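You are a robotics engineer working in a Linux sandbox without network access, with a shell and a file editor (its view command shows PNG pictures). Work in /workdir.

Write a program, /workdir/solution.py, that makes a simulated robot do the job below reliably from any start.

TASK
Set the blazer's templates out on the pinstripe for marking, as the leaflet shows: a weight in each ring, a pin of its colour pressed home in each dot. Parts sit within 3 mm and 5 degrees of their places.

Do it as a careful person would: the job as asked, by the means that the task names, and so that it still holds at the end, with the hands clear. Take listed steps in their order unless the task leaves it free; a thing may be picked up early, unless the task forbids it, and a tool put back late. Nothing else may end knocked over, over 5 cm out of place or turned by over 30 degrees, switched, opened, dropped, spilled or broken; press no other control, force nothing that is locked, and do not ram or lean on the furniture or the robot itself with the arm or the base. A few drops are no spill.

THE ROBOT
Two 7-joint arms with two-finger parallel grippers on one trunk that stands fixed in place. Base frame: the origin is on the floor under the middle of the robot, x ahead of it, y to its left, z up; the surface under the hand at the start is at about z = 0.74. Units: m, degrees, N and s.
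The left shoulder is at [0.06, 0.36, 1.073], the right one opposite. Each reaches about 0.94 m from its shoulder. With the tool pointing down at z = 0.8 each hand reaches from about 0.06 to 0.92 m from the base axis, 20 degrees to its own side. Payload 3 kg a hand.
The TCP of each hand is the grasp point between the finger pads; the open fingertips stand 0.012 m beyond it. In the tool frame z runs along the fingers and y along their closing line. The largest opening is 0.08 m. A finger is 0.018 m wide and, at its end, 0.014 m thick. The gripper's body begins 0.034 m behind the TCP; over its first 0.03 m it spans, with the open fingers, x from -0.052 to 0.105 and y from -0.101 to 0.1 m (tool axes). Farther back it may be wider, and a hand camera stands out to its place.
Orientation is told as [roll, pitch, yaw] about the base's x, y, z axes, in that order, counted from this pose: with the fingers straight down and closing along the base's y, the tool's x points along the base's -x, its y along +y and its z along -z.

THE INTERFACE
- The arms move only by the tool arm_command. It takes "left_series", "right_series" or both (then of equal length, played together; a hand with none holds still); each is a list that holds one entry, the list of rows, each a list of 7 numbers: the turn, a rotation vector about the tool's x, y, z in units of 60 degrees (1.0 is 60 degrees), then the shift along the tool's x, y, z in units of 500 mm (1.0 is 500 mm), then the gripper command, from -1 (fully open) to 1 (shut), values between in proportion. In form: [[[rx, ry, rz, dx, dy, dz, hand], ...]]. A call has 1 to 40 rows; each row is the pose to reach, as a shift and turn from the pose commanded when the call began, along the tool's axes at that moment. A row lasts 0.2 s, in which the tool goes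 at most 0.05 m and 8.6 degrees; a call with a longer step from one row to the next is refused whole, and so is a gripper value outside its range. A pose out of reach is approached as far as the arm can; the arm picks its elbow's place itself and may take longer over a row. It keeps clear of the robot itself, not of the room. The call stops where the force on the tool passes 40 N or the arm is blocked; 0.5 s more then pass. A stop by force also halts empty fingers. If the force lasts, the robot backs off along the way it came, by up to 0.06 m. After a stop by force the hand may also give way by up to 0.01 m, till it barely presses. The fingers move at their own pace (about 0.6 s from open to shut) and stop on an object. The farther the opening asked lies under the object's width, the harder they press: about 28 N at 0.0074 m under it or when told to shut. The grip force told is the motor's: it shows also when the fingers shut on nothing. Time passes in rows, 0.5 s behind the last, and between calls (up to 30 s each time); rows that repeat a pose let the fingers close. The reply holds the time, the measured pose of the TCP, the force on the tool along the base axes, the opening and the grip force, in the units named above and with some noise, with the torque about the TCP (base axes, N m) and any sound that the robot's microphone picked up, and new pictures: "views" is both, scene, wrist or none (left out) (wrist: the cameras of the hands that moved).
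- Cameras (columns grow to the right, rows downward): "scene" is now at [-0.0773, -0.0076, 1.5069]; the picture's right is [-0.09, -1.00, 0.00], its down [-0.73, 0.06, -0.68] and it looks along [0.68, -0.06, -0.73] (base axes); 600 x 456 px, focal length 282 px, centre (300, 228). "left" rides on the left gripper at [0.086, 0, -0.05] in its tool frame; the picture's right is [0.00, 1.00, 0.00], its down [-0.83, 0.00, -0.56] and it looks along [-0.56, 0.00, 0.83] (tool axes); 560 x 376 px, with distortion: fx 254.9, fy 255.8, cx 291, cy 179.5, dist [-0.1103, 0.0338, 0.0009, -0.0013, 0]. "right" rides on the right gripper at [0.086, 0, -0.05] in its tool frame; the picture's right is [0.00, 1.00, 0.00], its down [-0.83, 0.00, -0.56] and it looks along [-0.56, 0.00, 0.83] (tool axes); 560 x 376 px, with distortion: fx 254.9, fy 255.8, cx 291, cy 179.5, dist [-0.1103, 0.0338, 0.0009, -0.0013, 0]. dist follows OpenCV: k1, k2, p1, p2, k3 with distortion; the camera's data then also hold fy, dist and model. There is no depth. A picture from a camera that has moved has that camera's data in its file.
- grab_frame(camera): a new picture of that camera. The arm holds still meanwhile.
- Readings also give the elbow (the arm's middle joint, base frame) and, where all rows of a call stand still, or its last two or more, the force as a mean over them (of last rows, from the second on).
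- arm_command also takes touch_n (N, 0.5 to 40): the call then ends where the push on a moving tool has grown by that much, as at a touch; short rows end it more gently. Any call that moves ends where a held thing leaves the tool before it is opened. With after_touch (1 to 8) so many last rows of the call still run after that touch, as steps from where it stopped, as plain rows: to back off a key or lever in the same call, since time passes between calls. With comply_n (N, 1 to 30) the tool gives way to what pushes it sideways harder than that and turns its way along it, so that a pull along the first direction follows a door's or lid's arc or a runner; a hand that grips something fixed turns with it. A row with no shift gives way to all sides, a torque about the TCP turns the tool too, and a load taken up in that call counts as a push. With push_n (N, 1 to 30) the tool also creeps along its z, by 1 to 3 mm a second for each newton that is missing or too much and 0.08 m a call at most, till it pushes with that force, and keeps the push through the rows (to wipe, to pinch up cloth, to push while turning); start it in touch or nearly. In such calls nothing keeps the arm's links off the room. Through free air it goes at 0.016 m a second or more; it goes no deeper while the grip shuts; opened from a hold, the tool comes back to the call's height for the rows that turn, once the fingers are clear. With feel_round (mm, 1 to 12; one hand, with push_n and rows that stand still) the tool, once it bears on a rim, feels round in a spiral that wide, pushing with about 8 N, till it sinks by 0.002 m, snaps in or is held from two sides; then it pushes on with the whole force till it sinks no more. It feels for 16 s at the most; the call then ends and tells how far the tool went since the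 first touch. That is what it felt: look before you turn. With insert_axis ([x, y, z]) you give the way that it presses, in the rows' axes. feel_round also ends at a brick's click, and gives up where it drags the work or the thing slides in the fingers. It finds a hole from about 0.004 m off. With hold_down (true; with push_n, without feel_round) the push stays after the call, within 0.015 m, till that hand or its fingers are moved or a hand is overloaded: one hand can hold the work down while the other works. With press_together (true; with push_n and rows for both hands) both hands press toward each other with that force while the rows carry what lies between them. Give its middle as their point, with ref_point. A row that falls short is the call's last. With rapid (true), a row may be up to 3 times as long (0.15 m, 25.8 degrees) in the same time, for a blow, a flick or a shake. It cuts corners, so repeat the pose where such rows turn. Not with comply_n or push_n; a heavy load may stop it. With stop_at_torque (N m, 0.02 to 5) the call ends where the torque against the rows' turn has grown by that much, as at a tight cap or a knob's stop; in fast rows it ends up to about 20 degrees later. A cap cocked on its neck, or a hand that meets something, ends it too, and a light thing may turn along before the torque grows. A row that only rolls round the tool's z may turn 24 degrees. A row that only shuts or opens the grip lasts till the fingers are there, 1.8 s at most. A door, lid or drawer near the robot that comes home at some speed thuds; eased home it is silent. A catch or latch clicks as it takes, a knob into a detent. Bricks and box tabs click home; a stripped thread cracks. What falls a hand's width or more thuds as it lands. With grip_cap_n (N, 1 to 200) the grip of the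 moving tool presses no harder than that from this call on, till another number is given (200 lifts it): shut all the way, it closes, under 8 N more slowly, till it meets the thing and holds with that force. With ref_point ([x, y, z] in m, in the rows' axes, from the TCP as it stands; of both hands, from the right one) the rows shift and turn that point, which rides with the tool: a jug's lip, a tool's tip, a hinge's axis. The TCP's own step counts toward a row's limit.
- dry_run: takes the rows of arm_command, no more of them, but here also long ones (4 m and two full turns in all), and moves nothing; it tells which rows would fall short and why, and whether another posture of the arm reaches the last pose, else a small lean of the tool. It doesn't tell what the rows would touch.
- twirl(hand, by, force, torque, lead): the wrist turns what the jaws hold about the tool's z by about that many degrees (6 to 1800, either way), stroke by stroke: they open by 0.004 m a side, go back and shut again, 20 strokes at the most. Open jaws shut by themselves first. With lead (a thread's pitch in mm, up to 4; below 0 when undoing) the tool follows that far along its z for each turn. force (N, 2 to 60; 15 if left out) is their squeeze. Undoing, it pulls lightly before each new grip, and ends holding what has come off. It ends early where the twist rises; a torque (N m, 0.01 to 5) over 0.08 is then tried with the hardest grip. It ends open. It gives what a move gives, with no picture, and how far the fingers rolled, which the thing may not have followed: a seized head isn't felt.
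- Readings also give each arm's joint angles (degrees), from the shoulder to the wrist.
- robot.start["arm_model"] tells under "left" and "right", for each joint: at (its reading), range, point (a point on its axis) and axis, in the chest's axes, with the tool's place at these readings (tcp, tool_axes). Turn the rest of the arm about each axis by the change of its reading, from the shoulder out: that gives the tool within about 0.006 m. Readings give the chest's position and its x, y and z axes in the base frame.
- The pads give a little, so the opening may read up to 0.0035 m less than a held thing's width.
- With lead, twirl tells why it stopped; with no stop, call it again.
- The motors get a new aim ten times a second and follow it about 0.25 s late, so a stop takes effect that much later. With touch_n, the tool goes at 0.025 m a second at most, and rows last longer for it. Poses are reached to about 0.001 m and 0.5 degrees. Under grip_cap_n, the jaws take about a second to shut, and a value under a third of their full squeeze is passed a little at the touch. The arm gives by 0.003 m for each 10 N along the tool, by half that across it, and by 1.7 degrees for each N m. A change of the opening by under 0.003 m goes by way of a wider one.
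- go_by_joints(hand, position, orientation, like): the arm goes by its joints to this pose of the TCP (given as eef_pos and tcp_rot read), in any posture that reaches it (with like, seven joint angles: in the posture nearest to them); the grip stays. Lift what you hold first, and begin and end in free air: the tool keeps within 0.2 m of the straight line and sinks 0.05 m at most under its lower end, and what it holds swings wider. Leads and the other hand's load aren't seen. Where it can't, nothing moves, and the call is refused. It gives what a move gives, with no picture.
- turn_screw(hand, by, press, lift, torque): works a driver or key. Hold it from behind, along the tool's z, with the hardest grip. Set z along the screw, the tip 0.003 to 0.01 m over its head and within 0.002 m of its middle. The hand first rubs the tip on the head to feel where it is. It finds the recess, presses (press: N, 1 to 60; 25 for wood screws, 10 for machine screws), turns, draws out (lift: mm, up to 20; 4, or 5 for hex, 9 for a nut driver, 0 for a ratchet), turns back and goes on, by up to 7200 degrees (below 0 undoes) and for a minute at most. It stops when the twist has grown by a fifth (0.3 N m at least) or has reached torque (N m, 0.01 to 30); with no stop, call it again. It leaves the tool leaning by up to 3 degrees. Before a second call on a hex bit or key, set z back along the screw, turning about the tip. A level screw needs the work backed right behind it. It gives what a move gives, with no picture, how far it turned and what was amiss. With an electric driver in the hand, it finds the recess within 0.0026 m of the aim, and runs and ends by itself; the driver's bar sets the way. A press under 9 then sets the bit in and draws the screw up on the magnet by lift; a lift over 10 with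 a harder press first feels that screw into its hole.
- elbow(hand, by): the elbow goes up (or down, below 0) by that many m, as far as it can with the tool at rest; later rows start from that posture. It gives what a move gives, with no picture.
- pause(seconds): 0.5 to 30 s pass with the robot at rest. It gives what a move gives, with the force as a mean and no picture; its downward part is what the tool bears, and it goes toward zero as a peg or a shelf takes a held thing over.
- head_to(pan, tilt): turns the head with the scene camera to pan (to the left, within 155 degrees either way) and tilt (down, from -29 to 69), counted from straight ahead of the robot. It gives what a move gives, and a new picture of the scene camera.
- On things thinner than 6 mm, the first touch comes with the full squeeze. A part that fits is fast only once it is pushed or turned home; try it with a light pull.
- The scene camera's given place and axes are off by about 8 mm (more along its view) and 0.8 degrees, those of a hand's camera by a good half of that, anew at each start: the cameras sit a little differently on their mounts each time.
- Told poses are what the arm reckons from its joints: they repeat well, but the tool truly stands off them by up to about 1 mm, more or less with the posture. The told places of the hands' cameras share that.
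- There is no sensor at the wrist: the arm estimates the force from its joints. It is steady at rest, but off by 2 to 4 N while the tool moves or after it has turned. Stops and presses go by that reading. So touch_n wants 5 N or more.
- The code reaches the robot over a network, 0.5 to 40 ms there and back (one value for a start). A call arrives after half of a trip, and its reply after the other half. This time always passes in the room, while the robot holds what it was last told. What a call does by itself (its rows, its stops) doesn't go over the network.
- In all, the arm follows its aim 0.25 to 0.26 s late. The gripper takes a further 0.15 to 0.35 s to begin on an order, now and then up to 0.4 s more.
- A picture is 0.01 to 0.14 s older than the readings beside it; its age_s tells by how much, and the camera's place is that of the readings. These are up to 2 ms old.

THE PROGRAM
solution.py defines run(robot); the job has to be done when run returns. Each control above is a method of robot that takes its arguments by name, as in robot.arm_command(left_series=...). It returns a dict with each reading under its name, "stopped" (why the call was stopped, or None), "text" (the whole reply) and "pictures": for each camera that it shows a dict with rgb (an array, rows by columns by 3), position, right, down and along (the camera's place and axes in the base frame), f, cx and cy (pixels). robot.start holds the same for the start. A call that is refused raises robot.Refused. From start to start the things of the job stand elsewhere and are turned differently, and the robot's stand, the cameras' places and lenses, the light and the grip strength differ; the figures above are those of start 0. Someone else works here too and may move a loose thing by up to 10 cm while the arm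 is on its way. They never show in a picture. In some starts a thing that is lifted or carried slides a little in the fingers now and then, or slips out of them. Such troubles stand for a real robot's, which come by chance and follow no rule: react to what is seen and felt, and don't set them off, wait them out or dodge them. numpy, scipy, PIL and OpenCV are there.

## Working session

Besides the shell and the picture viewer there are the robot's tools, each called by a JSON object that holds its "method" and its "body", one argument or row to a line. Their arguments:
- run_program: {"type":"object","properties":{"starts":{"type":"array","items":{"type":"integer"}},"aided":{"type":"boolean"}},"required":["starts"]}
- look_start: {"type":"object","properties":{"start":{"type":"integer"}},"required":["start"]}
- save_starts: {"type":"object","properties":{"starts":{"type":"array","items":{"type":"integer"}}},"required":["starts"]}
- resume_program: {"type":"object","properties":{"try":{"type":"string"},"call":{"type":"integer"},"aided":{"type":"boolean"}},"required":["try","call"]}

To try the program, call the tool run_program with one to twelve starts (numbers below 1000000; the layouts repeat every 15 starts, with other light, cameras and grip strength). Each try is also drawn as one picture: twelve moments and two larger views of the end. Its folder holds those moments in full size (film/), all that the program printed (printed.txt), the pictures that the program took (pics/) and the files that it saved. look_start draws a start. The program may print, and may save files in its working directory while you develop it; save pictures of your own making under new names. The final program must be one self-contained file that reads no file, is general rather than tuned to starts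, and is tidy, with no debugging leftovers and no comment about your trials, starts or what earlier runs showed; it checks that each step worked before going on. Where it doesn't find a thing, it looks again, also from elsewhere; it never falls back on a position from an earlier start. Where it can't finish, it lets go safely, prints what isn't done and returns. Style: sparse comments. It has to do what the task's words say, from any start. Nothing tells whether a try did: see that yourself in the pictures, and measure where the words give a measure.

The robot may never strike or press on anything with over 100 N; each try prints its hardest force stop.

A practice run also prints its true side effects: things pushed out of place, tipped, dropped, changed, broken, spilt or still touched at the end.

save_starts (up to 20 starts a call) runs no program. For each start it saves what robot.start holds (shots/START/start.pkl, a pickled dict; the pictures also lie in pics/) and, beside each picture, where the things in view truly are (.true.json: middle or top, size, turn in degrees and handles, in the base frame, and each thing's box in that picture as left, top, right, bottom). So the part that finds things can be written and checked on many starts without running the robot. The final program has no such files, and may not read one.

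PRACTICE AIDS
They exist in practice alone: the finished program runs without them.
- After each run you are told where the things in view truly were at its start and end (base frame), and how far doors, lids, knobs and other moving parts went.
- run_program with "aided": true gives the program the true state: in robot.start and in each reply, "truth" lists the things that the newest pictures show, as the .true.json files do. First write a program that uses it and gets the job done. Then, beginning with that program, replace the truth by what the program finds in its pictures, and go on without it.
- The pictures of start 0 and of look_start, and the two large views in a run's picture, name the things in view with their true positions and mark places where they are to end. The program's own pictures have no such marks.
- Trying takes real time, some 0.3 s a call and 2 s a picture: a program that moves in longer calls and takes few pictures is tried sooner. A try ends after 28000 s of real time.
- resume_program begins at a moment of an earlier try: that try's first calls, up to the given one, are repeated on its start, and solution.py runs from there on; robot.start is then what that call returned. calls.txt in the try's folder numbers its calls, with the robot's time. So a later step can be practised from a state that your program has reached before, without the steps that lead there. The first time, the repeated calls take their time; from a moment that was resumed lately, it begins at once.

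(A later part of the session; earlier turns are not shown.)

```bash
cd /workdir && cat src/p5.py
```

```text
# ---------------------------------------------------------------- grasps

def shell(low, high, step):
    """Points on the sides and the leading face of a box."""
    points = grid(*(np.linspace(a, b, int(np.ceil((b - a) / step)) + 1) for a, b in zip(low, high))).reshape(-1, 3)
    return points[np.isclose(points, high).any(1) | np.isclose(points, low)[:, :2].any(1)]


def shut_fingers():
    points = []
    for finger in finger_sections(1e-6):
        for level in (0, 0.2, 0.4, 0.6, 0.8, 1, 1.33, 1.67, 2, 3):
            corners = finger[int(level)] + (finger[min(int(level) + 1, 3)] - finger[int(level)]) * (level % 1)
            for part in np.arange(0, 1, 0.2 if level < 0.5 else 0.5):
                points.append(corners + (np.roll(corners, 1, 0) - corners) * part)
        points.append(0.4 * finger[0] + 0.6 * finger[0].mean(0))
    return np.vstack(points)


SHUT_FINGERS = shut_fingers()
HAND = np.vstack([shell((-0.022, -0.102, -0.05), (0.022, 0.102, -0.034), 0.018),
                  shell((-0.032, -0.103, -0.105), (0.032, 0.103, -0.07), 0.035),
                  shell((-0.052, -0.016, -0.084), (-0.02, 0.016, -0.046), 0.02),
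                  shell((0.05, -0.017, -0.072), (0.106, 0.017, -0.032), 0.02)]
                 + [rim(0.048, z, 10)[0] for z in (-0.11, -0.15, -0.2)])
PAD_HALF, OPEN, HOVER = 0.009, 0.08, 0.02
PITCHES = (10, -10, 20, -18, -26, 30, 40, 48)


def finger_points(width):
    return SHUT_FINGERS + np.sign(SHUT_FINGERS) * [0, 0.5, 0] * np.asarray(width)[..., None, None]


@dataclass
class Grasp:
    arm: Arm
    pose: np.ndarray
    width: float
    cost: float
    ready: bool = True  # whether the thing can go on to its place as this grasp holds it
    force: float = 200
    felt: bool = True  # whether the part between the fingers is thick enough to show in the opening


def drop_of_fingers(axes, width):
    """How far the lowest corner of the fingers lies under the TCP."""
    return abs(axes[2]) @ [PAD_HALF, width / 2 + 0.014, FINGERTIP]


def knob_grasps(thing):
    foot = apply(thing.pose, (DISC if isinstance(thing, Weight) else SHEET) * UP)
    for yaw, pitch, width, lift in product(range(-180, 180, 10), (0, *PITCHES), (0.04, 0.026), (0.003, 0.0105)):
        axes = tool_axes(yaw, pitch)
        position = foot + (lift + drop_of_fingers(axes, width)) * UP - 0.004 * at_height(axes[:, 2], 0)
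        yield frame(position, axes), width, abs(pitch) / 6 + (width < 0.03) + 5 * (lift > 0.005)


def standing_grasps(pin):
    for yaw, width, stand_off in product(range(-180, 180, 10), (0.028, 0.02), (0.021, 0.025)):
        axes = turn(swing(UP, pin.pose[:3, 2])) @ tool_axes(yaw)
        yield frame(apply(pin.pose, stand_off * UP), axes), width, (width < 0.025) + 2 * (stand_off > 0.022)


def lying_grasps(pin):
    """Across the head, from end to end or by the needle.

    Only a square hold by the head's foot leaves room for the other hand.
    """
    ground = pin.middle[2] - PIN_RADIUS
    head = np.vstack([rim(PIN_RADIUS, z, 4)[0][1::2] for z in np.linspace(0, HEAD, 9)])
    outline = apply(pin.pose, np.vstack([head, np.outer(np.linspace(0, -NEEDLE, 5), UP)]))
    leans = [(0, 0)] + list(product(PITCHES, (0, 5, -5)))
    for skew, (pitch, roll) in product(range(-180, 180, 6), leans):
        axes = tool_axes(heading(pin.pose[:3, 2]) + skew, pitch, roll)
        off_square = abs(wrap(2 * skew)) / 2
        local = (outline - pin.middle) @ axes
        rims, needle = local[:len(head)].reshape(-1, 2, 3), local[len(head):]
        if off_square > 55:
            ends = np.array([[needle[-1], rims[-1, abs(rims[-1, :, 1] - needle[-1, 1]).argmax()]]])
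            holds = [('ends', ends, ends[0, :, 0].mean() + shift, 1.5 + ((90 - off_square) / 13) ** 2)
                     for shift in np.linspace(-0.006, 0.006, 7)]
        else:
            askew = min((off_square / 17) ** 2, 5)
            holds = [('foot', rims[1:-1], needle[0, 0], askew)]
            holds += [('head', rims[1:-1], shift, askew + abs(shift) / 0.008) for shift in np.linspace(-0.008, 0.008, 5)]
            beside_head = np.sign(needle[-1, 0]) * (abs(rims[0, :, 0]).max() + PAD_HALF + 0.0025)
            holds += [('needle', needle[1:-1, None], beside_head, askew + 9)]
        for (part, contacts, shift, cost), gap, lift in product(holds, (0.006, 0.0025), (0.0013, 0.004)):
            between = local[abs(local[:, 0] - shift) < PAD_HALF + 0.002, 1]
            if not len(between):
                continue
            width = np.ptp(between) + 2 * gap
            tcp = np.array([shift, (between.min() + between.max()) / 2, 0])
            tcp[2] = (ground + lift + drop_of_fingers(axes, width) - pin.middle[2] - axes[2] @ tcp) / axes[2, 2]
            on_pads = contacts - tcp
            margin = np.minimum(PAD_HALF - abs(on_pads[..., 0]), FINGERTIP - on_pads[..., 2]).min(1).max()
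            ready = part == 'foot' and abs(skew) <= 6 and pitch == 0 and lift < 0.002
            if margin > 0.001:
                cost += abs(pitch) / 15 + abs(roll) / 5 + 1.2 * (gap < 0.003) + 8 * ramp(-margin, -0.0045, 0) ** 2
                cost += 1.5 * (part == 'foot' and not ready)
                yield frame(pin.middle + axes @ tcp, axes), width, cost, ready, 10, part != 'needle'


# ---------------------------------------------------------------- moving about

class Mover:
    """Plans and runs moves that keep clear of the scene and of the other arm."""

    def __init__(self, arms, scene):
        self.arms, self.scene = arms, scene

    def other(self, arm):
        return self.arms[arm is self.arms[0]]

    def room(self, poses, width, load=None, but=()):
        """The clearance of the hand, and of the points it carries, at each pose."""
        poses = np.array(poses)
        body = apply_each(poses, HAND)
        room = self.scene.room(body, but).min(1)
        room = np.maximum(room - 0.004, (room + 0.001) / 6)  # the body's margin is given up only at need
        room = np.minimum(room, body[..., 2].min(1) - self.scene.table - 0.004)
        for points in [finger_points(width)] + [load] * (load is not None):
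            room = np.minimum(room, self.scene.room(apply_each(poses, points), but).min(1))
        return room

    def links_clear(self, arm, postures):
        """Whether the links keep off the furniture and the other arm, or at least come no nearer."""
        other = self.other(arm)
        balls = np.array([arm.chain.balls(posture) for posture in postures])
        rooms = (self.scene.room(balls[:, :LINK_BALLS], self.scene.things, 0.1).min(1) - LINK_RADIUS,
                 length(balls[:, :, None] - other.chain.balls(other.joints)).min((1, 2)) - ARMS_APART)
        return all(room.min() >= min(0, room[0] - 0.004) for room in rooms)

    def follow(self, arm, joints, start, end):
        """The posture after a straight line, or None if the arm can't go there."""
        postures = arm.chain.follow(joints, segment(start, end, 0.02))
        return postures[-1] if postures and self.links_clear(arm, postures) else None

    def can_swing(self, arm, start, end, width, load, but):
        """Whether the even turn of the joints from one posture to another is clear and not far off the straight line."""
        postures = np.linspace(start, end, 3 + int((abs(end - start) * [30, 30, 20, 30, 12, 12, 8]).max()))
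        poses = np.array([arm.chain.forward(posture)[0] for posture in postures])
        way = poses[:, :3, 3] - poses[0, :3, 3]
        if length(np.cross(way, unit(way[-1]))).max() > 0.15 or way[:, 2].min() < min(0, way[-1, 2]) - 0.02:
            return False
        room = self.room(poses, width, load, but)
        return room.min() >= min(0.015, room[[0, -1]].min() - 0.002) and self.links_clear(arm, postures)

    def route(self, arm, start, joints, goal, width, load=None, but=()):
        """The stops on the way up, across and down to the goal, and the posture there; or None."""
        if arm.chain.posture(goal) is None:
            return None
        needed = min(0.01, self.room([start, goal], width, load, but).min() - 0.001)
        for detour, height in product((0, 1, 2), (0.08, 0.12, 0.2)):
            z = self.scene.table + height
            first, last = (shifted(pose, (z - pose[2, 3]) * UP) if pose[2, 3] < z - 0.01 else pose
                           for pose in (start, goal))
            open_air = at_height(self.scene.board.position + [-0.08, arm.side * 0.1, 0], z + 0.04)
            stops = [first, *[frame(open_air, pose[:3, :3]) for pose in (start, goal)[2 - detour:]], last]
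            postures = [self.follow(arm, joints, start, first)] + [arm.chain.posture(stop) for stop in stops[1:]]
            lines = segment(start, first, 0.012) + segment(last, goal, 0.012)
            if any(posture is None for posture in postures) or self.room(lines, width, load, but).min() < needed:
                continue
            end = self.follow(arm, postures[-1], last, goal)
            if end is not None and all(self.can_swing(arm, *leg, width, load, but)
                                       for leg in zip(postures, postures[1:])):
                return stops, end
        return None

    def way_to(self, arm, goal, width=0.0):
        return self.route(arm, arm.aim, arm.joints, goal, width or max(arm.width, arm.opening), arm.load)

    def straight(self, arm, pose):
        trouble = None if np.allclose(arm.aim, pose, atol=0.004) else arm.line(pose, 0.025)
        if trouble:
            raise Setback(f'the {arm.name} arm was stopped: {trouble}')

    def go(self, arm, goal, width=0.0):
        way = self.way_to(arm, goal, width)
        if way is None:
            raise Setback(f'the {arm.name} arm finds no clear way')
        first, *stops = way[0]
        arm.width = width or arm.width
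        self.straight(arm, first)
        for stop in stops:
            arm.swing_to(stop)
        self.straight(arm, goal)

    def park(self, *arms):
        for arm in arms:
            if not arm.at_home:
                other = self.other(arm)
                if not other.at_home and not self.way_to(arm, arm.home):
                    self.go(other, other.home)
                self.go(arm, arm.home)

    def take_turn(self, arm):
        self.park(self.other(arm))

    def viewpoints(self, arm, thing):
        """Hand poses that show the thing, each with its worth and the direction from the thing."""
        points = apply(thing.pose, thing.body)
        points = at_height(points, 0) + np.maximum(points[:, 2:], points[:, 2].mean() + 0.003) * UP
        middle, obstacles = points.mean(0), self.scene.obstacles(thing)
        distances = (0.19, 0.25, 0.32) if isinstance(thing, Template) else (0.15, 0.19, 0.25, 0.32)
        for yaw, pitch, distance in product(range(-180, 180, 30), (40, 25, 10, -5), distances):
            axes = tool_axes(yaw, pitch)
            direction = -axes @ arm.mount[:3, :3] @ unit(np.array([0, -0.1, 1]))
            eye = middle + distance * direction
            pose = frame(eye - axes @ arm.mount[:3, 3], axes)
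            if arm.chain.may_reach(pose):
                oblique = isinstance(thing, Pin) and thing.standing
                slope = -abs(direction[2] - 0.8) if oblique else direction[2]
                turning = length(turn_of(arm.aim[:3, :3].T @ axes))
                worth = 3 * in_sight(points, eye, obstacles).mean() + 3 * slope - 7 * distance - 0.25 * turning
                yield worth, direction, pose

    def look_at(self, arm, thing, count):
        """Pictures of the thing from well apart."""
        self.take_turn(arm)
        options = sorted(self.viewpoints(arm, thing), key=lambda option: -option[0])
        views, used = [], []
        for _, direction, pose in options:
            if len(views) < count and all(direction @ other < 0.88 for other in used):
                if self.room([pose], OPEN)[0] > 0.015 and self.way_to(arm, pose, OPEN):
                    self.go(arm, pose, OPEN)
                    views.append(arm.look())
                    used.append(direction)
        if not views:
            raise Setback('there is no place to look from')
        return views

    def best_first(self, grasps, thing):
        """The grasps that have room, the most promising first."""
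        grasps, waiting = sorted(grasps, key=lambda grasp: grasp.cost), []
        for first in range(0, len(grasps), 60):
            batch, rest = grasps[first:first + 60], grasps[first + 60:]
            poses, widths = [grasp.pose for grasp in batch], [grasp.width for grasp in batch]
            for grasp, room in zip(batch, self.room(poses, widths, but=[thing])):
                if room > 0:
                    grasp.cost += np.interp(room, (0, 0.001, 0.002, 0.004, 0.015), (16, 5, 2.6, 0.7, 0))
                    grasp.room = room  #DBG
                    waiting.append(grasp)
            waiting.sort(key=lambda grasp: -grasp.cost)
            while waiting and (not rest or waiting[-1].cost <= rest[0].cost):
                yield waiting.pop()
```

```bash
cd /workdir && head -c 29000 src/p6.py
```

```text
# ---------------------------------------------------------------- getting to know the table

def camera_pose(arm, position, yaw, pitch):
    axes = tool_axes(yaw, pitch)
    return frame(position - axes @ arm.mount[:3, 3], axes)


def balance(arm, colours):
    grey = np.median(colours, 0) + 1.0
    arm.gain = (grey.mean() / grey).astype(np.float32)


def study_board(arm):
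    """Finds the board and calibrates the arm's camera on it; gives the board's pose and the pictures."""
    for x, y in ((0.5, 0.05), (0.45, 0.25), (0.4, -0.05), (0.6, 0.15)):
        arm.swing_to(camera_pose(arm, np.array([x, arm.side * y, 1.04]), 0, 18))
        views = [arm.look()]
        colours = views[0].raw[:240].reshape(-1, 3)
        balance(arm, colours[colours.min(1) >= np.percentile(colours.min(1), 88)])
        board = find_board(views[0])
        if board is None:
            continue
        for dx, dy, dz, yaw, pitch in ((0, 0.08, 0.085, -45, 0), (-0.05, -0.05, 0.09, 10, -15), (0, 0.04, 0.11, 90, 0),
                                       (-0.02, 0.02, 0.11, 170, 0), (-0.02, 0, 0.12, 170, 30)):
            arm.swing_to(frame(board[:3, 3] + [dx, arm.side * dy, dz], tool_axes(-arm.side * yaw, pitch)))
            views.append(arm.look())
        board, share = calibrate(arm, views, board)
        if share > 0.75:
            cloth = apply(board, plan_of(0, BOARD_HALF - 0.02, 0.01).reshape(-1, 3))
            spots = [(view, view.project(cloth)) for view in views]
            balance(arm, np.vstack([np.transpose([sample(plane, pixels[sample(view.open, pixels) > 0.99])
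                                                  for plane in view.smooth]) for view, pixels in spots]))
            arm.swing_to(arm.home)
            return board, views
    raise Setback('the pinstripe was not found')


# ---------------------------------------------------------------- the job

PATIENCE = 3


@dataclass(eq=False)
class Step:
    label: str
    name: str
    goal: np.ndarray
    thing: Thing = None  # what has been seen to sit there
    failures: int = 0


def leaflet_stages(scene):
    """The leaflet's four panels, in their order."""
    def on(name, point):
        return scene.place_of(name) @ frame([*point, SHEET])

    sheets = [Step(f'{name} template', name, scene.place_of(name)) for name in PATTERNS]
    pins = [Step(f'{pattern.colour} pin in the {name}', pattern.colour, on(name, dot))
            for name, pattern in sorted(PATTERNS.items(), key=lambda item: item[1].colour) for dot in pattern.dots]
    weights = [Step(f'weight on the {name}', 'weight', on(name, pattern.ring)) for name, pattern in PATTERNS.items()]
    return [sheets[:2], sheets[2:], pins, weights]


def squared(hold):
    """Closing fingers centre a round part and turn its axis into their plane."""
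    axis = hold[:3, 2]
    if abs(axis[1]) < 0.8:
        hold = frame(axes=turn(swing(axis, unit(axis * [1, 0, 1])))) @ hold
        hold[1, 3] = 0
    return hold


class Job(Mover):
    def __init__(self, robot):
        super().__init__([Arm(robot, 'right'), Arm(robot, 'left')], None)
        self.stages, self.steps, self.doubt = [], [], 0
        self.chance = np.random.default_rng(0)

    # -------- looking

    def get_ready(self):
        for arm in self.arms:
            arm.swing_to(arm.home)
        boards, views = zip(*(study_board(arm) for arm in self.arms))
        mean = np.mean(boards, 0)
        for arm, board in zip(self.arms, boards):
            arm.offset = mean[:3, 3] - board[:3, 3]
            arm.aim = shifted(arm.aim, arm.offset)
        self.scene = Scene(frame(mean[:3, 3], euler(yaw=heading(mean[:3, 0]))))
        self.stages = leaflet_stages(self.scene)
        self.steps = [step for stage in self.stages for step in stage]
        overview = self.survey()
        self.scene.find_furniture(overview + [views[0][0], views[1][0]])
        self.scene.find_things(overview + views[0] + views[1])
        for arm in self.arms:
            arm.home[:2, 3] = 0.41, np.clip(arm.side * 0.5, self.scene.low[1] + 0.19, self.scene.high[1] - 0.12)
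        show(self.scene)  #DBG

    def survey(self, scatter=0.0):
        views = []
        places = [(0.17, 0.11, 170, 34), (0.04, 0.33, 0, 10), (-0.13, 0.35, 0, 20), (-0.28, 0.15, 0, 20)]
        for arm in self.arms:
            self.take_turn(arm)
            for dx, dy, yaw, pitch in [(-0.1, 0.05, 0, 18)] * (scatter > 0) + places:
                eye = self.scene.board.position + [dx, arm.side * dy, 0.28]
                pose = camera_pose(arm, eye + scatter * self.chance.uniform(-1, 1, 3) * [1, 1, 0], -arm.side * yaw, pitch)
                for inward in (0, 0.04, 0.08):
                    nearer = shifted(pose, inward * unit(at_height(arm.home[:3, 3] * [1, 0.5, 1] - eye, 0)))
                    if self.room([nearer], OPEN)[0] > 0.02 and self.way_to(arm, nearer, OPEN):
                        self.go(arm, nearer, OPEN)
                        views.append(arm.look())
                        break
        return views

    def look_round(self):
        """Forgets the loose things and finds them anew."""
        views = self.survey(0.035)
        self.scene.things = [step.thing for step in self.steps if step.thing]
        self.scene.find_things(views)
        show(self.scene)  #DBG

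    def loose(self):
        return [thing for thing in self.scene.things if all(step.thing is not thing for step in self.steps)]

    def nearer_arm(self, thing):
        return min(self.arms, key=lambda arm: length(arm.chain.points[0] - thing.position) + 0.08 * arm.at_home)

    def study_pin(self, pin):
        arm = self.nearer_arm(pin)
        views = self.look_at(arm, pin, 2)
        share = self.scene.refit(pin, views)
        dbg('study', share, told(pin))  #DBG
        if share < 0.55:
            raise Setback(f'a {pin.name} pin is no longer where it was')
        pin.sure = self.scene.find_needle(pin, views) > 0.3
        dbg('needle', getattr(pin, 'needle', None), told(pin))  #DBG

    def sits(self, step, thing, views):
        """Whether the pictures show the thing in the step's place."""
        sheet, pin, seen = isinstance(thing, Template), isinstance(thing, Pin), copy(thing)
        spread = [0.01, 0.01, 0.003, 0.05, 0.05, 0.1] if sheet else [0.003, 0.003, 0.004, 0, 0, 0] if pin else None
        share = fit(seen, views, self.scene.obstacles(thing), spread, (5 if pin else 7, 4, 2, 2))
        miss = inverse(step.goal) @ seen.pose
        dbg('sits', step.label, len(views), 'share %.2f' % share, miss[:3, 3] * 1e3, 'tilt %.1f yaw %.1f' % (tilt(miss), heading(miss[:3, 0]) * sheet), told(seen))  #DBG
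        if share < 0.55:
            return False
        thing.pose = seen.pose
        return (length(miss[:2, 3]) < (0.003 if pin else 0.002) and -0.004 < miss[2, 3] < 0.0025
                and not (sheet and max(tilt(miss), abs(heading(miss[:3, 0]))) > 2))

    def review(self):
        """Looks over what has been done, and reopens the steps whose part is not in its place."""
        pinned = any(isinstance(step.thing, Pin) for step in self.steps)
        views = []
        for step in self.steps:
            thing = step.thing
            if thing and not (pinned and isinstance(thing, Template)):
                near = self.scene.best_views(views, thing.position, 3)
                if len(near) < 2 or not self.sits(step, copy(thing), near):
                    fresh = self.look_at(self.nearer_arm(thing), thing, 3)
                    views += fresh
                    if not self.sits(step, thing, fresh):
                        step.thing = None
                        step.failures += 1

    # -------- taking and putting down

    def goals_at(self, step):
        yaws = [0] if step.name in PATTERNS else range(0, 360, 15)
        return [(0, step.goal @ frame(axes=euler(yaw=yaw))) for yaw in yaws]

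    def goals_aside(self, thing, hold):
        """Free places in front of the board that both hands reach. A pin is laid down there."""
        axes = thing.pose[:3, :3]
        if isinstance(thing, Pin) and abs(hold[2, 2]) > 0.9:
            axes = tool_axes(pitch=50) @ hold[:3, :3]
        hand = frame(axes=axes) @ inverse(hold)
        depth = min((thing.body @ axes[2]).min(), apply(hand, finger_points(0.04))[:, 2].min() - 0.001)
        lengthwise = heading(axes[:, 2]) if isinstance(thing, Pin) else heading(axes[:, 1])
        goals = []
        for ahead, y, yaw in product((0.18, 0.22, 0.26), np.linspace(-0.18, 0.18, 7), range(0, 360, 30)):
            spot = np.array([self.scene.board.position[0] - ahead, y, self.scene.table - depth])
            goal = frame(spot, euler(yaw=yaw - lengthwise) @ axes)
            room = self.scene.room(apply(goal, thing.body), [thing], 0.07).min()
            if room > 0.015 and spot[0] > self.scene.low[0] + thing.size:
                goals.append((10 * ahead + 8 * abs(y) + abs(wrap(2 * yaw)) / 90 - 60 * room, goal))
        return goals

    def choose_goal(self, arm, thing, hold, goals, start, joints):
        """The best of the poses to which the arm can bring the thing, or None."""
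        options = [Grasp(arm, goal @ inverse(hold), 0.03, cost) for cost, goal in goals]
        for option in options:
            option.cost += 0.4 * length(turn_of(start[:3, :3].T @ option.pose[:3, :3])) + self.doubt * self.chance.random()
        options = [option for option in options if arm.chain.may_reach(option.pose)]
        for option in islice(self.best_first(options, thing), 12):
            above = shifted(option.pose, HOVER * UP)
            way = self.route(arm, start, joints, above, 0.015, apply(hold, thing.body), [thing])
            posture = way and self.follow(arm, way[1], above, option.pose)
            if posture is not None and arm.chain.slack(posture) > 8:
                return option.pose @ hold
        return None

    def can_pin(self, arm, pin, step):
        hold = frame(0.026 * UP, DOWNWARD)
        return self.choose_goal(arm, pin, hold, self.goals_at(step), arm.aim, arm.joints) is not None

    def choose_grasp(self, thing, step):
        """The best grasp that leads on to the step's place or, failing that, to a place aside."""
        flat_pin = isinstance(thing, Pin) and not thing.standing
        kind = lying_grasps if flat_pin else standing_grasps if isinstance(thing, Pin) else knob_grasps
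        grasps = [Grasp(arm, *found) for found in kind(thing) for arm in self.arms if arm.chain.may_reach(found[0])]
        givers = [arm for arm in self.arms
                  if step and (not flat_pin or thing.sure and self.can_pin(self.other(arm), thing, step))]
        grasps = ([grasp for grasp in grasps if grasp.ready and grasp.arm in givers]
                  + [replace(grasp, ready=False, cost=grasp.cost + 3) for grasp in grasps])
        for grasp in grasps:
            turning = length(turn_of(grasp.arm.aim[:3, :3].T @ grasp.pose[:3, :3]))
            stretch = length(grasp.arm.chain.points[0] - thing.position)
            grasp.cost += 0.15 * turning + 2 * stretch + self.doubt * self.chance.random()
        for grasp in islice(self.best_first(grasps, thing), 500):
            above = shifted(grasp.pose, 0.045 * thing.way_out)
            way = self.way_to(grasp.arm, above, grasp.width)
            posture = way and self.follow(grasp.arm, way[1], above, grasp.pose)
            if posture is None or self.room(segment(above, grasp.pose, 0.008), grasp.width, but=[thing]).min() < 0:
                continue
            hold = inverse(grasp.pose) @ thing.pose
            if not grasp.ready or flat_pin or self.choose_goal(
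                    grasp.arm, thing, hold, self.goals_at(step), above, way[1]) is not None:
                dbg('grasp', thing.name, grasp.arm.name, 'cost %.1f room %.1f w %.0f yaw %.0f lean %.0f' % (grasp.cost, grasp.room * 1e3, grasp.width * 1e3, heading(-grasp.pose[:3, 0]), 180 - tilt(grasp.pose)), grasp.ready, '' if grasp.felt else 'NEEDLE')  #DBG
                return grasp
        raise Setback(f'no hand can get at the {thing.name}')

    def lower(self, arm, pose):
        """Goes gently to the pose till it touches something, making up for the arm's lag; gives the way left."""
        near = shifted(pose, 0.014 * unit(arm.aim[:3, 3] - pose[:3, 3]))
        stopped = arm.line(near, 0.005, touch_n=9)
        if not stopped:
            lag = 0.7 * (near - arm.pose)[:3, 3]
            stopped = arm.play(segment(shifted(near, lag), shifted(pose, lag), 0.002), touch_n=9)
        return length(arm.pose[:3, 3] - pose[:3, 3]) if stopped else 0.0

    def pick(self, thing, step=None):
        if isinstance(thing, Pin):
            self.study_pin(thing)
            self.park(*self.arms)
        for _ in range(3):
            grasp = self.choose_grasp(thing, step)
            arm, seen = grasp.arm, copy(thing)
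            self.take_turn(arm)
            self.go(arm, shifted(grasp.pose, 0.045 * thing.way_out), max(grasp.width, 0.045))
            view = arm.look()
            share = fit(seen, [view], self.scene.obstacles(thing), thing.sliding, (7, 4, 2))
            moved = at_height(seen.position - thing.position, 0)
            dbg('hover', 'share %.2f' % share, moved * 1e3, told(seen))  #DBG
            if share < 0.55:
                if not thing.shows_in(view, self.scene.obstacles(thing)):
                    raise Setback(f'the {thing.name} is no longer where it was')
                break
            thing.pose = seen.pose
            if length(moved) < 0.0025:
                grasp.pose = shifted(grasp.pose, moved)
                break
        else:
            raise Setback(f'the {thing.name} keeps moving')
        arm.grip(grasp.width)
        left = self.lower(arm, grasp.pose)
        if left > 0.0025:
            raise Setback(f'the fingers met something beside the {thing.name}')
        if left:
            arm.nudge(0.001 * UP)
        arm.grip(0, grasp.force)
        dbg('gripped', arm.opening, arm.force, (arm.pose - grasp.pose)[:3, 3] * 1e3)  #DBG
        arm.feels_hold = grasp.felt
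        if arm.shut_on_nothing:
            raise Setback(f'the fingers missed the {thing.name}')
        arm.held, arm.hold = thing, squared(inverse(arm.pose) @ thing.pose)
        self.scene.things.remove(thing)
        free = shifted(arm.aim, 0.016 * thing.way_out)
        if arm.play(segment(arm.aim, free, 0.003) + segment(free, shifted(free, 0.02 * UP), 0.01)):
            raise Setback(f'the {thing.name} did not come up')
        if grasp.ready:
            arm.grip(0)
        self.check_hold(arm)
        return grasp

    def check_hold(self, arm):
        if arm.shut_on_nothing:
            raise Setback(f'the {arm.held.name} slipped out')

    def measure_hold(self, arm):
        """Looks how the thing sits in the fingers."""
        view, thing = arm.look(), arm.held
        self.check_hold(arm)
        thing.pose = view.tool @ arm.hold
        share = fit(thing, [view], self.scene.named(*PATTERNS), thing.in_hand, (12, 6, 3, 2))
        hold = inverse(view.tool) @ thing.pose
        if isinstance(thing, Pin):  # one picture tells little of so small a thing's distance
            ray = unit(hold[:3, 3] - arm.mount[:3, 3])
            hold = shifted(hold, -ray * (ray @ (hold - arm.hold)[:3, 3]))
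        dbg('in hand', thing.name, 'share %.2f' % share, arm.hold[:3, 3] * 1e3, hold[:3, 3] * 1e3, 'turn', np.degrees(turn_of((hold @ inverse(arm.hold))[:3, :3])), told(thing, view.tool @ hold))  #DBG
        if share > 0.45:
            arm.hold = hold
        return share > 0.45

    def bring(self, arm, goals):
        """Carries the thing to just above the best of the goals, and gives that goal."""
        self.take_turn(arm)
        goal = self.choose_goal(arm, arm.held, arm.hold, goals, arm.aim, arm.joints)
        if goal is None:
            raise Setback(f'the {arm.held.name} cannot be brought there')
        self.go(arm, shifted(goal @ inverse(arm.hold), HOVER * UP))
        return goal

    def release(self, arm, place):
        thing, arm.held = arm.held, None
        thing.pose = place
        arm.grip(min(arm.opening + 0.014, OPEN))
        arm.nudge(0.04 * UP, 0.008)
        self.scene.things.append(thing)

    def put_aside(self, arm):
        thing = arm.held
        goal = self.bring(arm, self.goals_aside(thing, arm.hold))
        self.lower(arm, goal @ inverse(arm.hold))
        self.release(arm, goal)
        if isinstance(thing, Pin):
            thing.pose = lying(at_height(thing.middle, self.scene.table + PIN_RADIUS), heading(-thing.pose[:3, 2]))
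            views = self.look_at(arm, thing, 1)
            self.scene.things.remove(thing)
            self.scene.find_pins(views)

    def lay(self, arm, step):
        """Sets a template on its pegs or a weight in its ring."""
        goal = self.bring(arm, self.goals_at(step))
        sheet = isinstance(arm.held, Template)
        for _ in range(6):
            if not self.measure_hold(arm) and sheet:
                break
            above = shifted(goal @ inverse(arm.hold), HOVER * UP)
            change = length(apply(above, arm.load) - apply(arm.aim, arm.load)).max()
            arm.line(above, 0.005)
            if change < 0.005:
                left = self.lower(arm, goal @ inverse(arm.hold))
                dbg('laid', left, arm.force, (arm.pose[:3, 3] - (goal @ inverse(arm.hold))[:3, 3]) * 1e3)  #DBG
                if left < 0.003:
                    self.release(arm, goal)
                    return
                arm.line(above, 0.005)
        raise Setback(f'the {step.label} would not go down')

    # -------- pins

    def hand_over(self, giver):
        """The other hand takes the pin by the top of its head."""
        taker, pin = self.other(giver), giver.held
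        giver.hold = frame(giver.hold[:3, 3], euler(pitch=-90))
        hold = frame((HEAD + FINGERTIP - 0.011) * UP, euler(roll=180))
        self.park(taker)
        for height, y in product((0.085, 0.11, 0.15), (0, 0.06, -0.06)):
            offer = frame([self.scene.board.position[0] - 0.165, y, self.scene.table + height],
                          euler(pitch=20) @ tool_axes(-giver.side * 90, -45))
            meeting = offer @ giver.hold @ inverse(hold)
            if self.room([offer, meeting], 0.03).min() > 0.012 and self.way_to(giver, offer):
                break
        self.go(giver, offer)
        self.go(taker, meeting @ frame(-0.13 * UP), 0.034)
        taker.line(meeting @ frame(-0.025 * UP), 0.025)
        views = [giver.look(), taker.look()]
        self.check_hold(giver)
        pin.pose = views[0].tool @ giver.hold
        share = fit(pin, views, spread=[0.002, 0.001, 0.002, 0.03, 0.03, 0], reaches=(7, 4, 2))
        dbg('offer', 'share %.2f' % share, giver.hold[:3, 3] * 1e3, (inverse(views[0].tool) @ pin.pose)[:3, 3] * 1e3, np.degrees(turn_of((inverse(views[0].tool) @ pin.pose @ inverse(giver.hold))[:3, :3])), told(pin))  #DBG
        if share > 0.5:
            giver.hold = squared(inverse(views[0].tool) @ pin.pose)
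        if self.lower(taker, giver.pose @ giver.hold @ inverse(hold)) > 0.003:
            raise Setback('the hands met')
        taker.grip(0)
        dbg('taken', taker.opening, taker.force)  #DBG
        taker.feels_hold = True
        if taker.shut_on_nothing:
            raise Setback('the second hand missed the pin')
        giver.held, taker.held, taker.hold = None, pin, squared(inverse(taker.pose) @ giver.pose @ giver.hold)
        giver.grip(0.034)
        giver.line(giver.aim @ frame(-0.12 * UP), 0.02)
        self.check_hold(taker)
        return taker

    def push(self, arm, home):
        """Pushes the pin down by small steps till it bears hard; tells whether it went home."""
        arm.line(shifted(home, (NEEDLE + 0.005) * UP), 0.004)
        unloaded = arm.force[2]
        for height in np.arange(NEEDLE - 0.003, -0.016, -0.0025):
            stopped = arm.line(shifted(home, height * UP), 0.002)
            left = arm.pose[2, 3] - home[2, 3]
            _S.setdefault('push', []).append('%.0f:%.0f' % (left * 1e3, arm.force[2] - unloaded))  #DBG
            if stopped or arm.force[2] - unloaded > (7 if left > 0.0085 else 16):
                break
        dbg('push', ' '.join(_S.pop('push')), (arm.pose - home)[:2, 3] * 1e3, arm.force)  #DBG
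        return left < 0.005

    def press_in(self, arm, step):
        pin, goal = arm.held, self.bring(arm, self.goals_at(step))
        for dx, dy in ((0, 0), (0.003, 0), (-0.003, 0), (0, 0.003), (0, -0.003)):
            self.measure_hold(arm)
            home = goal @ inverse(arm.hold) @ frame([dx, dy, 0])
            if self.push(arm, home):
                arm.line(shifted(arm.pose, -0.002 * UP), 0.004)
                self.release(arm, goal)
                return
            arm.line(shifted(home, HOVER * UP), 0.004)
        raise Setback('the needle found no hole')

    # -------- the steps

    def in_the_way(self, step, thing):
        """Loose things in the step's place or on top of the thing."""
        def gap(one, other):
            return one.distance(at_height(apply(other.pose, other.body), one.position[2] + 0.001)).min()

        there = copy(thing)
        there.pose = step.goal
        return [other for other in self.loose() if other is not thing and (gap(there, other) < 0.004 or (
            isinstance(thing, Template) and gap(thing, other) < 0 and other.position[2] > thing.position[2] + 0.001))]

    def attempt(self, step):
        """Takes one thing a stage nearer to finishing the step."""
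        things = [thing for thing in self.loose() if thing.name == step.name]
        if not things:
            raise Setback(f'nothing was found for the {step.label}')
        front = self.scene.board.position - [0.18, 0, 0]
        thing = min(things, key=lambda each: min(length(each.position - step.goal[:3, 3]), length(each.position - front))
                    + 0.05 * self.doubt * self.chance.random())
        there = not isinstance(thing, Pin) and length(thing.position - step.goal[:3, 3]) < 0.002
        if there and self.sits(step, thing, self.look_at(self.nearer_arm(thing), thing, 3)):
            step.thing = thing
            return
        self.park(*self.arms)
        blocking = self.in_the_way(step, thing)
        grasp = self.pick(blocking[0]) if blocking else self.pick(thing, step)
        arm = grasp.arm
        if not grasp.ready:
            self.put_aside(arm)
            return
        if isinstance(thing, Pin):
            arm = arm if thing.standing else self.hand_over(arm)
            self.press_in(arm, step)
        else:
            self.lay(arm, step)
        if not any(self.sits(step, thing, self.look_at(arm, thing, count)) for count in (2, 4)):
            raise Setback(f'the {step.label} does not sit right')
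        step.thing = thing

    def recover(self):
        """Brings both hands clear and empty."""
        for arm in sorted(self.arms, key=lambda each: each.held is not None):
            if arm.shut_on_nothing:
                arm.held = None
            if not arm.held:
                arm.grip(min(max(arm.width, arm.opening + 0.01 * (arm.width == 0)), OPEN))
            if length(arm.aim[:3, 3] - self.other(arm).aim[:3, 3]) < 0.12:
                arm.line(arm.aim @ frame(-0.11 * UP), 0.02)
            arm.nudge(max(self.scene.table + 0.08 - arm.aim[2, 3], 0) * UP)
        for arm in self.arms:
            if arm.held:
                self.put_aside(arm)

    def let_go(self):
        """The last resort: sets down what is held right where it is."""
        for arm in self.arms:
            if arm.held and not arm.shut_on_nothing:
                self.lower(arm, frame(at_height(arm.aim[:3, 3], self.scene.table), arm.aim[:3, :3]))
                self.release(arm, arm.pose @ arm.hold)
            arm.held = None

    def start_afresh(self):
        for clear_up in (self.recover, self.recover, self.let_go):
            try:
                clear_up()
                self.look_round()
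                return
            except Setback as setback:
                say(f'While clearing up: {setback}.')

    def finish(self, stage):
        """Works till the stage, and all before it, is seen to be done; tells whether it is."""
        due = self.steps[:self.steps.index(stage[-1]) + 1]
        for _ in range(8 * len(stage) + 8):
            step = min((step for step in due if not step.thing), key=lambda step: step.failures, default=None)
            if step and step.failures >= PATIENCE:
                return False
            self.doubt = step.failures if step else 0
            dbg('=====', step.label if step else 'review')  #DBG
            try:
                if step:
                    self.attempt(step)
                else:
                    self.review()
                    if all(step.thing for step in due):
                        return True
                    self.look_round()
            except Setback as setback:
                say(f'Setback: {setback}.')
                if step:
                    step.failures += 1
                self.start_afresh()
        return False

    def work(self):
        try:
            self.get_ready()
            all(self.finish(stage) for stage in self.stages)
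            self.let_go()
            self.park(*self.arms)
        except Setback as setback:
            print(f'Stopped: {setback}.')
        missing = [step.label for step in self.steps if not step.thing] if self.steps else ['the whole job']
        print('Not done: ' + ', '.join(missing) + '.' if missing else 'All templates, pins and weights are in place.')


def run(robot):
    Job(robot).work()
```

```bash
cd /workdir && tail -c +29001 src/p6.py; cat src/dbg.py; cat mk.sh; ls dev; cat dev/sb.py dev/lg.py dev/odd.sh
```

```text
# ---- dev only
import pickle as _pk, time as _tm
np.set_printoptions(suppress=True, linewidth=200, precision=2)
_S = {'n': 0, 'log': None, 'truth': None, 'time': 0, 'calls': 0}
def dbg(*a):
    if _S['log'] is None: return print(*a)
    _S['log'].write('%5.0f c%d v%d ' % (_S['time'], _S['calls'], _S['n']) + ' '.join(map(str, a)) + '\n'); _S['log'].flush()
def keep(view, picture):
    if _S['log'] is None: return
    _S['n'] += 1; a = view.arm; view.n = _S['n']
    pic = dict(picture); pic['rgb'] = cv2.imencode('.png', picture['rgb'])[1]
    _pk.dump(dict(pic=pic, name=a.name, told=view.told, opening=view.opening, mount=a.mount, offset=a.offset, gain=a.gain, truth=_S['truth'], q=a.joints), open('v%03d.pkl' % _S['n'], 'wb'))
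def jlog(kind, arm, pose, like):
    if _S['log'] is None: return
    e = (arm.pose - pose)[:3, 3] * 1e3; w = np.degrees(turn_of(arm.pose[:3, :3] @ pose[:3, :3].T))
    with open('joints.txt', 'a') as f: f.write(' '.join([kind, arm.name, '%.1f' % _S['time'], str(_S['calls'])] + ['%.2f' % x for x in [*e, *w, *np.degrees(arm.joints), *np.degrees(like), *pose[:3, 3] * 1e3]]) + '\n')
    if abs(arm.joints - like).max() > 0.15: dbg('POSTURE', np.degrees(arm.joints).round(), np.degrees(like).round())
def say(*a): dbg("SETBACK", *a)
def told(th, pose=None):
    if pose is not None: th = copy(th); th.pose = pose
    if isinstance(th,Template): ol=th.pattern.outline; c=apply(th.pose,[*(ol.min(0)+ol.max(0))/2,0.0105]); y=heading(th.pose[:3,0])
    elif isinstance(th,Weight): c=apply(th.pose,0.015*UP); y=None
    else: c=apply(th.pose,0.005*UP); y=None if th.standing else heading(-th.pose[:3,2])-90
    T = [t for t in (_S['truth'] or []) if th.name in t['name']]
    o = '@%s t%.0f' % ((c * 1e3).round().astype(int), tilt(th.pose))
    if not T: return o
    t = min(T, key=lambda t: length(np.array(t['centre']) - c))
    return o + ' ERR %s%s t%s' % (((c - np.array(t['centre'])) * 1e3).round(1), '' if y is None else ' y%.0f' % wrap(y - t['yaw']), t['tilt'])
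def show(sc):
    dbg('scene', len(sc.things), len(sc.fixtures), ' '.join('%s%s' % (t.name[:3], (t.position[:2] * 1e3).round().astype(int)) for t in sc.things))
class _Proxy:
    def __init__(s, r): s._r = r; s.start = r.start; s.Refused = r.Refused
    def __getattr__(s, k):
        f = getattr(s._r, k)
        def g(**kw):
            r = f(**kw); _S['calls'] += 1
            _S['time'] = r.get('time', _S['time'])
            if r.get('truth'): _S['truth'] = r['truth']
            odd = [l for l in r['text'].split('\n') if not l.startswith(('left_', 'right_', 'time', 'chest', 'head', 'stops so', 'taken', 'hardest press')) and 'joints allow' not in l]
            if odd: dbg('   >>', ' | '.join(odd)[:230])
            return r
        return g
_run = run
def run(robot):
    _S['log'] = open('log.txt', 'w'); _S['truth'] = robot.start.get('truth')
    _pk.dump({k: v for k, v in robot.start.items()}, open('start.pkl', 'wb'))
    t = _tm.process_time()
    try:
        _run(_Proxy(robot))
    except Exception:
        import traceback; dbg('CRASH', traceback.format_exc()[-1200:]); raise SystemError from None
    dbg('cpu', round(_tm.process_time() - t))
cd /workdir; cat src/p[1-6].py src/dbg.py > solution.py; python -c "import solution"
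V.pkl
a.txt
b.txt
ba.py
ba2.py
base0.py
cal.pkl
fitik.py
geo.py
kin.py
lg.py
load.py
odd.sh
sb.py
sc1.pkl
sc10.pkl
sc11.pkl
sc12.pkl
sc13.pkl
sc14.pkl
sc2.pkl
sc3.pkl
sc4.pkl
sc5.pkl
sc6.pkl
sc7.pkl
sc8.pkl
sc9.pkl
t1.py
t2.py
t3.py
t4.py
t5.py
t6.py
t7.py
t8.py
t9.py
tw.py
tw2.py
import sys,glob,re
for d in sorted(glob.glob('/workdir/runs/%s_start*'%sys.argv[1]),key=lambda d:int(d.split('start')[1])):
    L=open(d+'/log.txt').read().split('\n'); n=int(d.split('start')[1])
    print('##',n,'L%d'%(n%15),' '.join(L[-2].split()))
    for i,l in enumerate(L):
        if 'SETBACK' in l or 'CRASH' in l: print('  ',i+1,l.split()[2],l.split('SETBACK')[-1].replace('Setback: ','')[:110])
import sys,re
L=open('/workdir/runs/%s_start%s/log.txt'%(sys.argv[1],sys.argv[2])).read().split('\n')
for r in sys.argv[3:]:
    a,b=map(int,r.split('-'))
    for l in L[a-1:b]:
        l=re.sub(r'(\| )?hardest press of base, trunk or arm so far: \d+ N','',l); l=' '.join(l.split()[1:]).replace('np.float64','').replace('[ ','[')
        if not l.endswith('>>') and 'out of reach, appr' not in l: print(l[:170])
    print()
cat /workdir/runs/$1_*/log.txt | grep -E '>>|POSTURE' | sed 's/.*>> //; s/.*POSTURE.*/POSTURE/; s/[0-9.]\+/N/g' | cut -c1-110 | sort | uniq -c | sort -rn | head -12
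```

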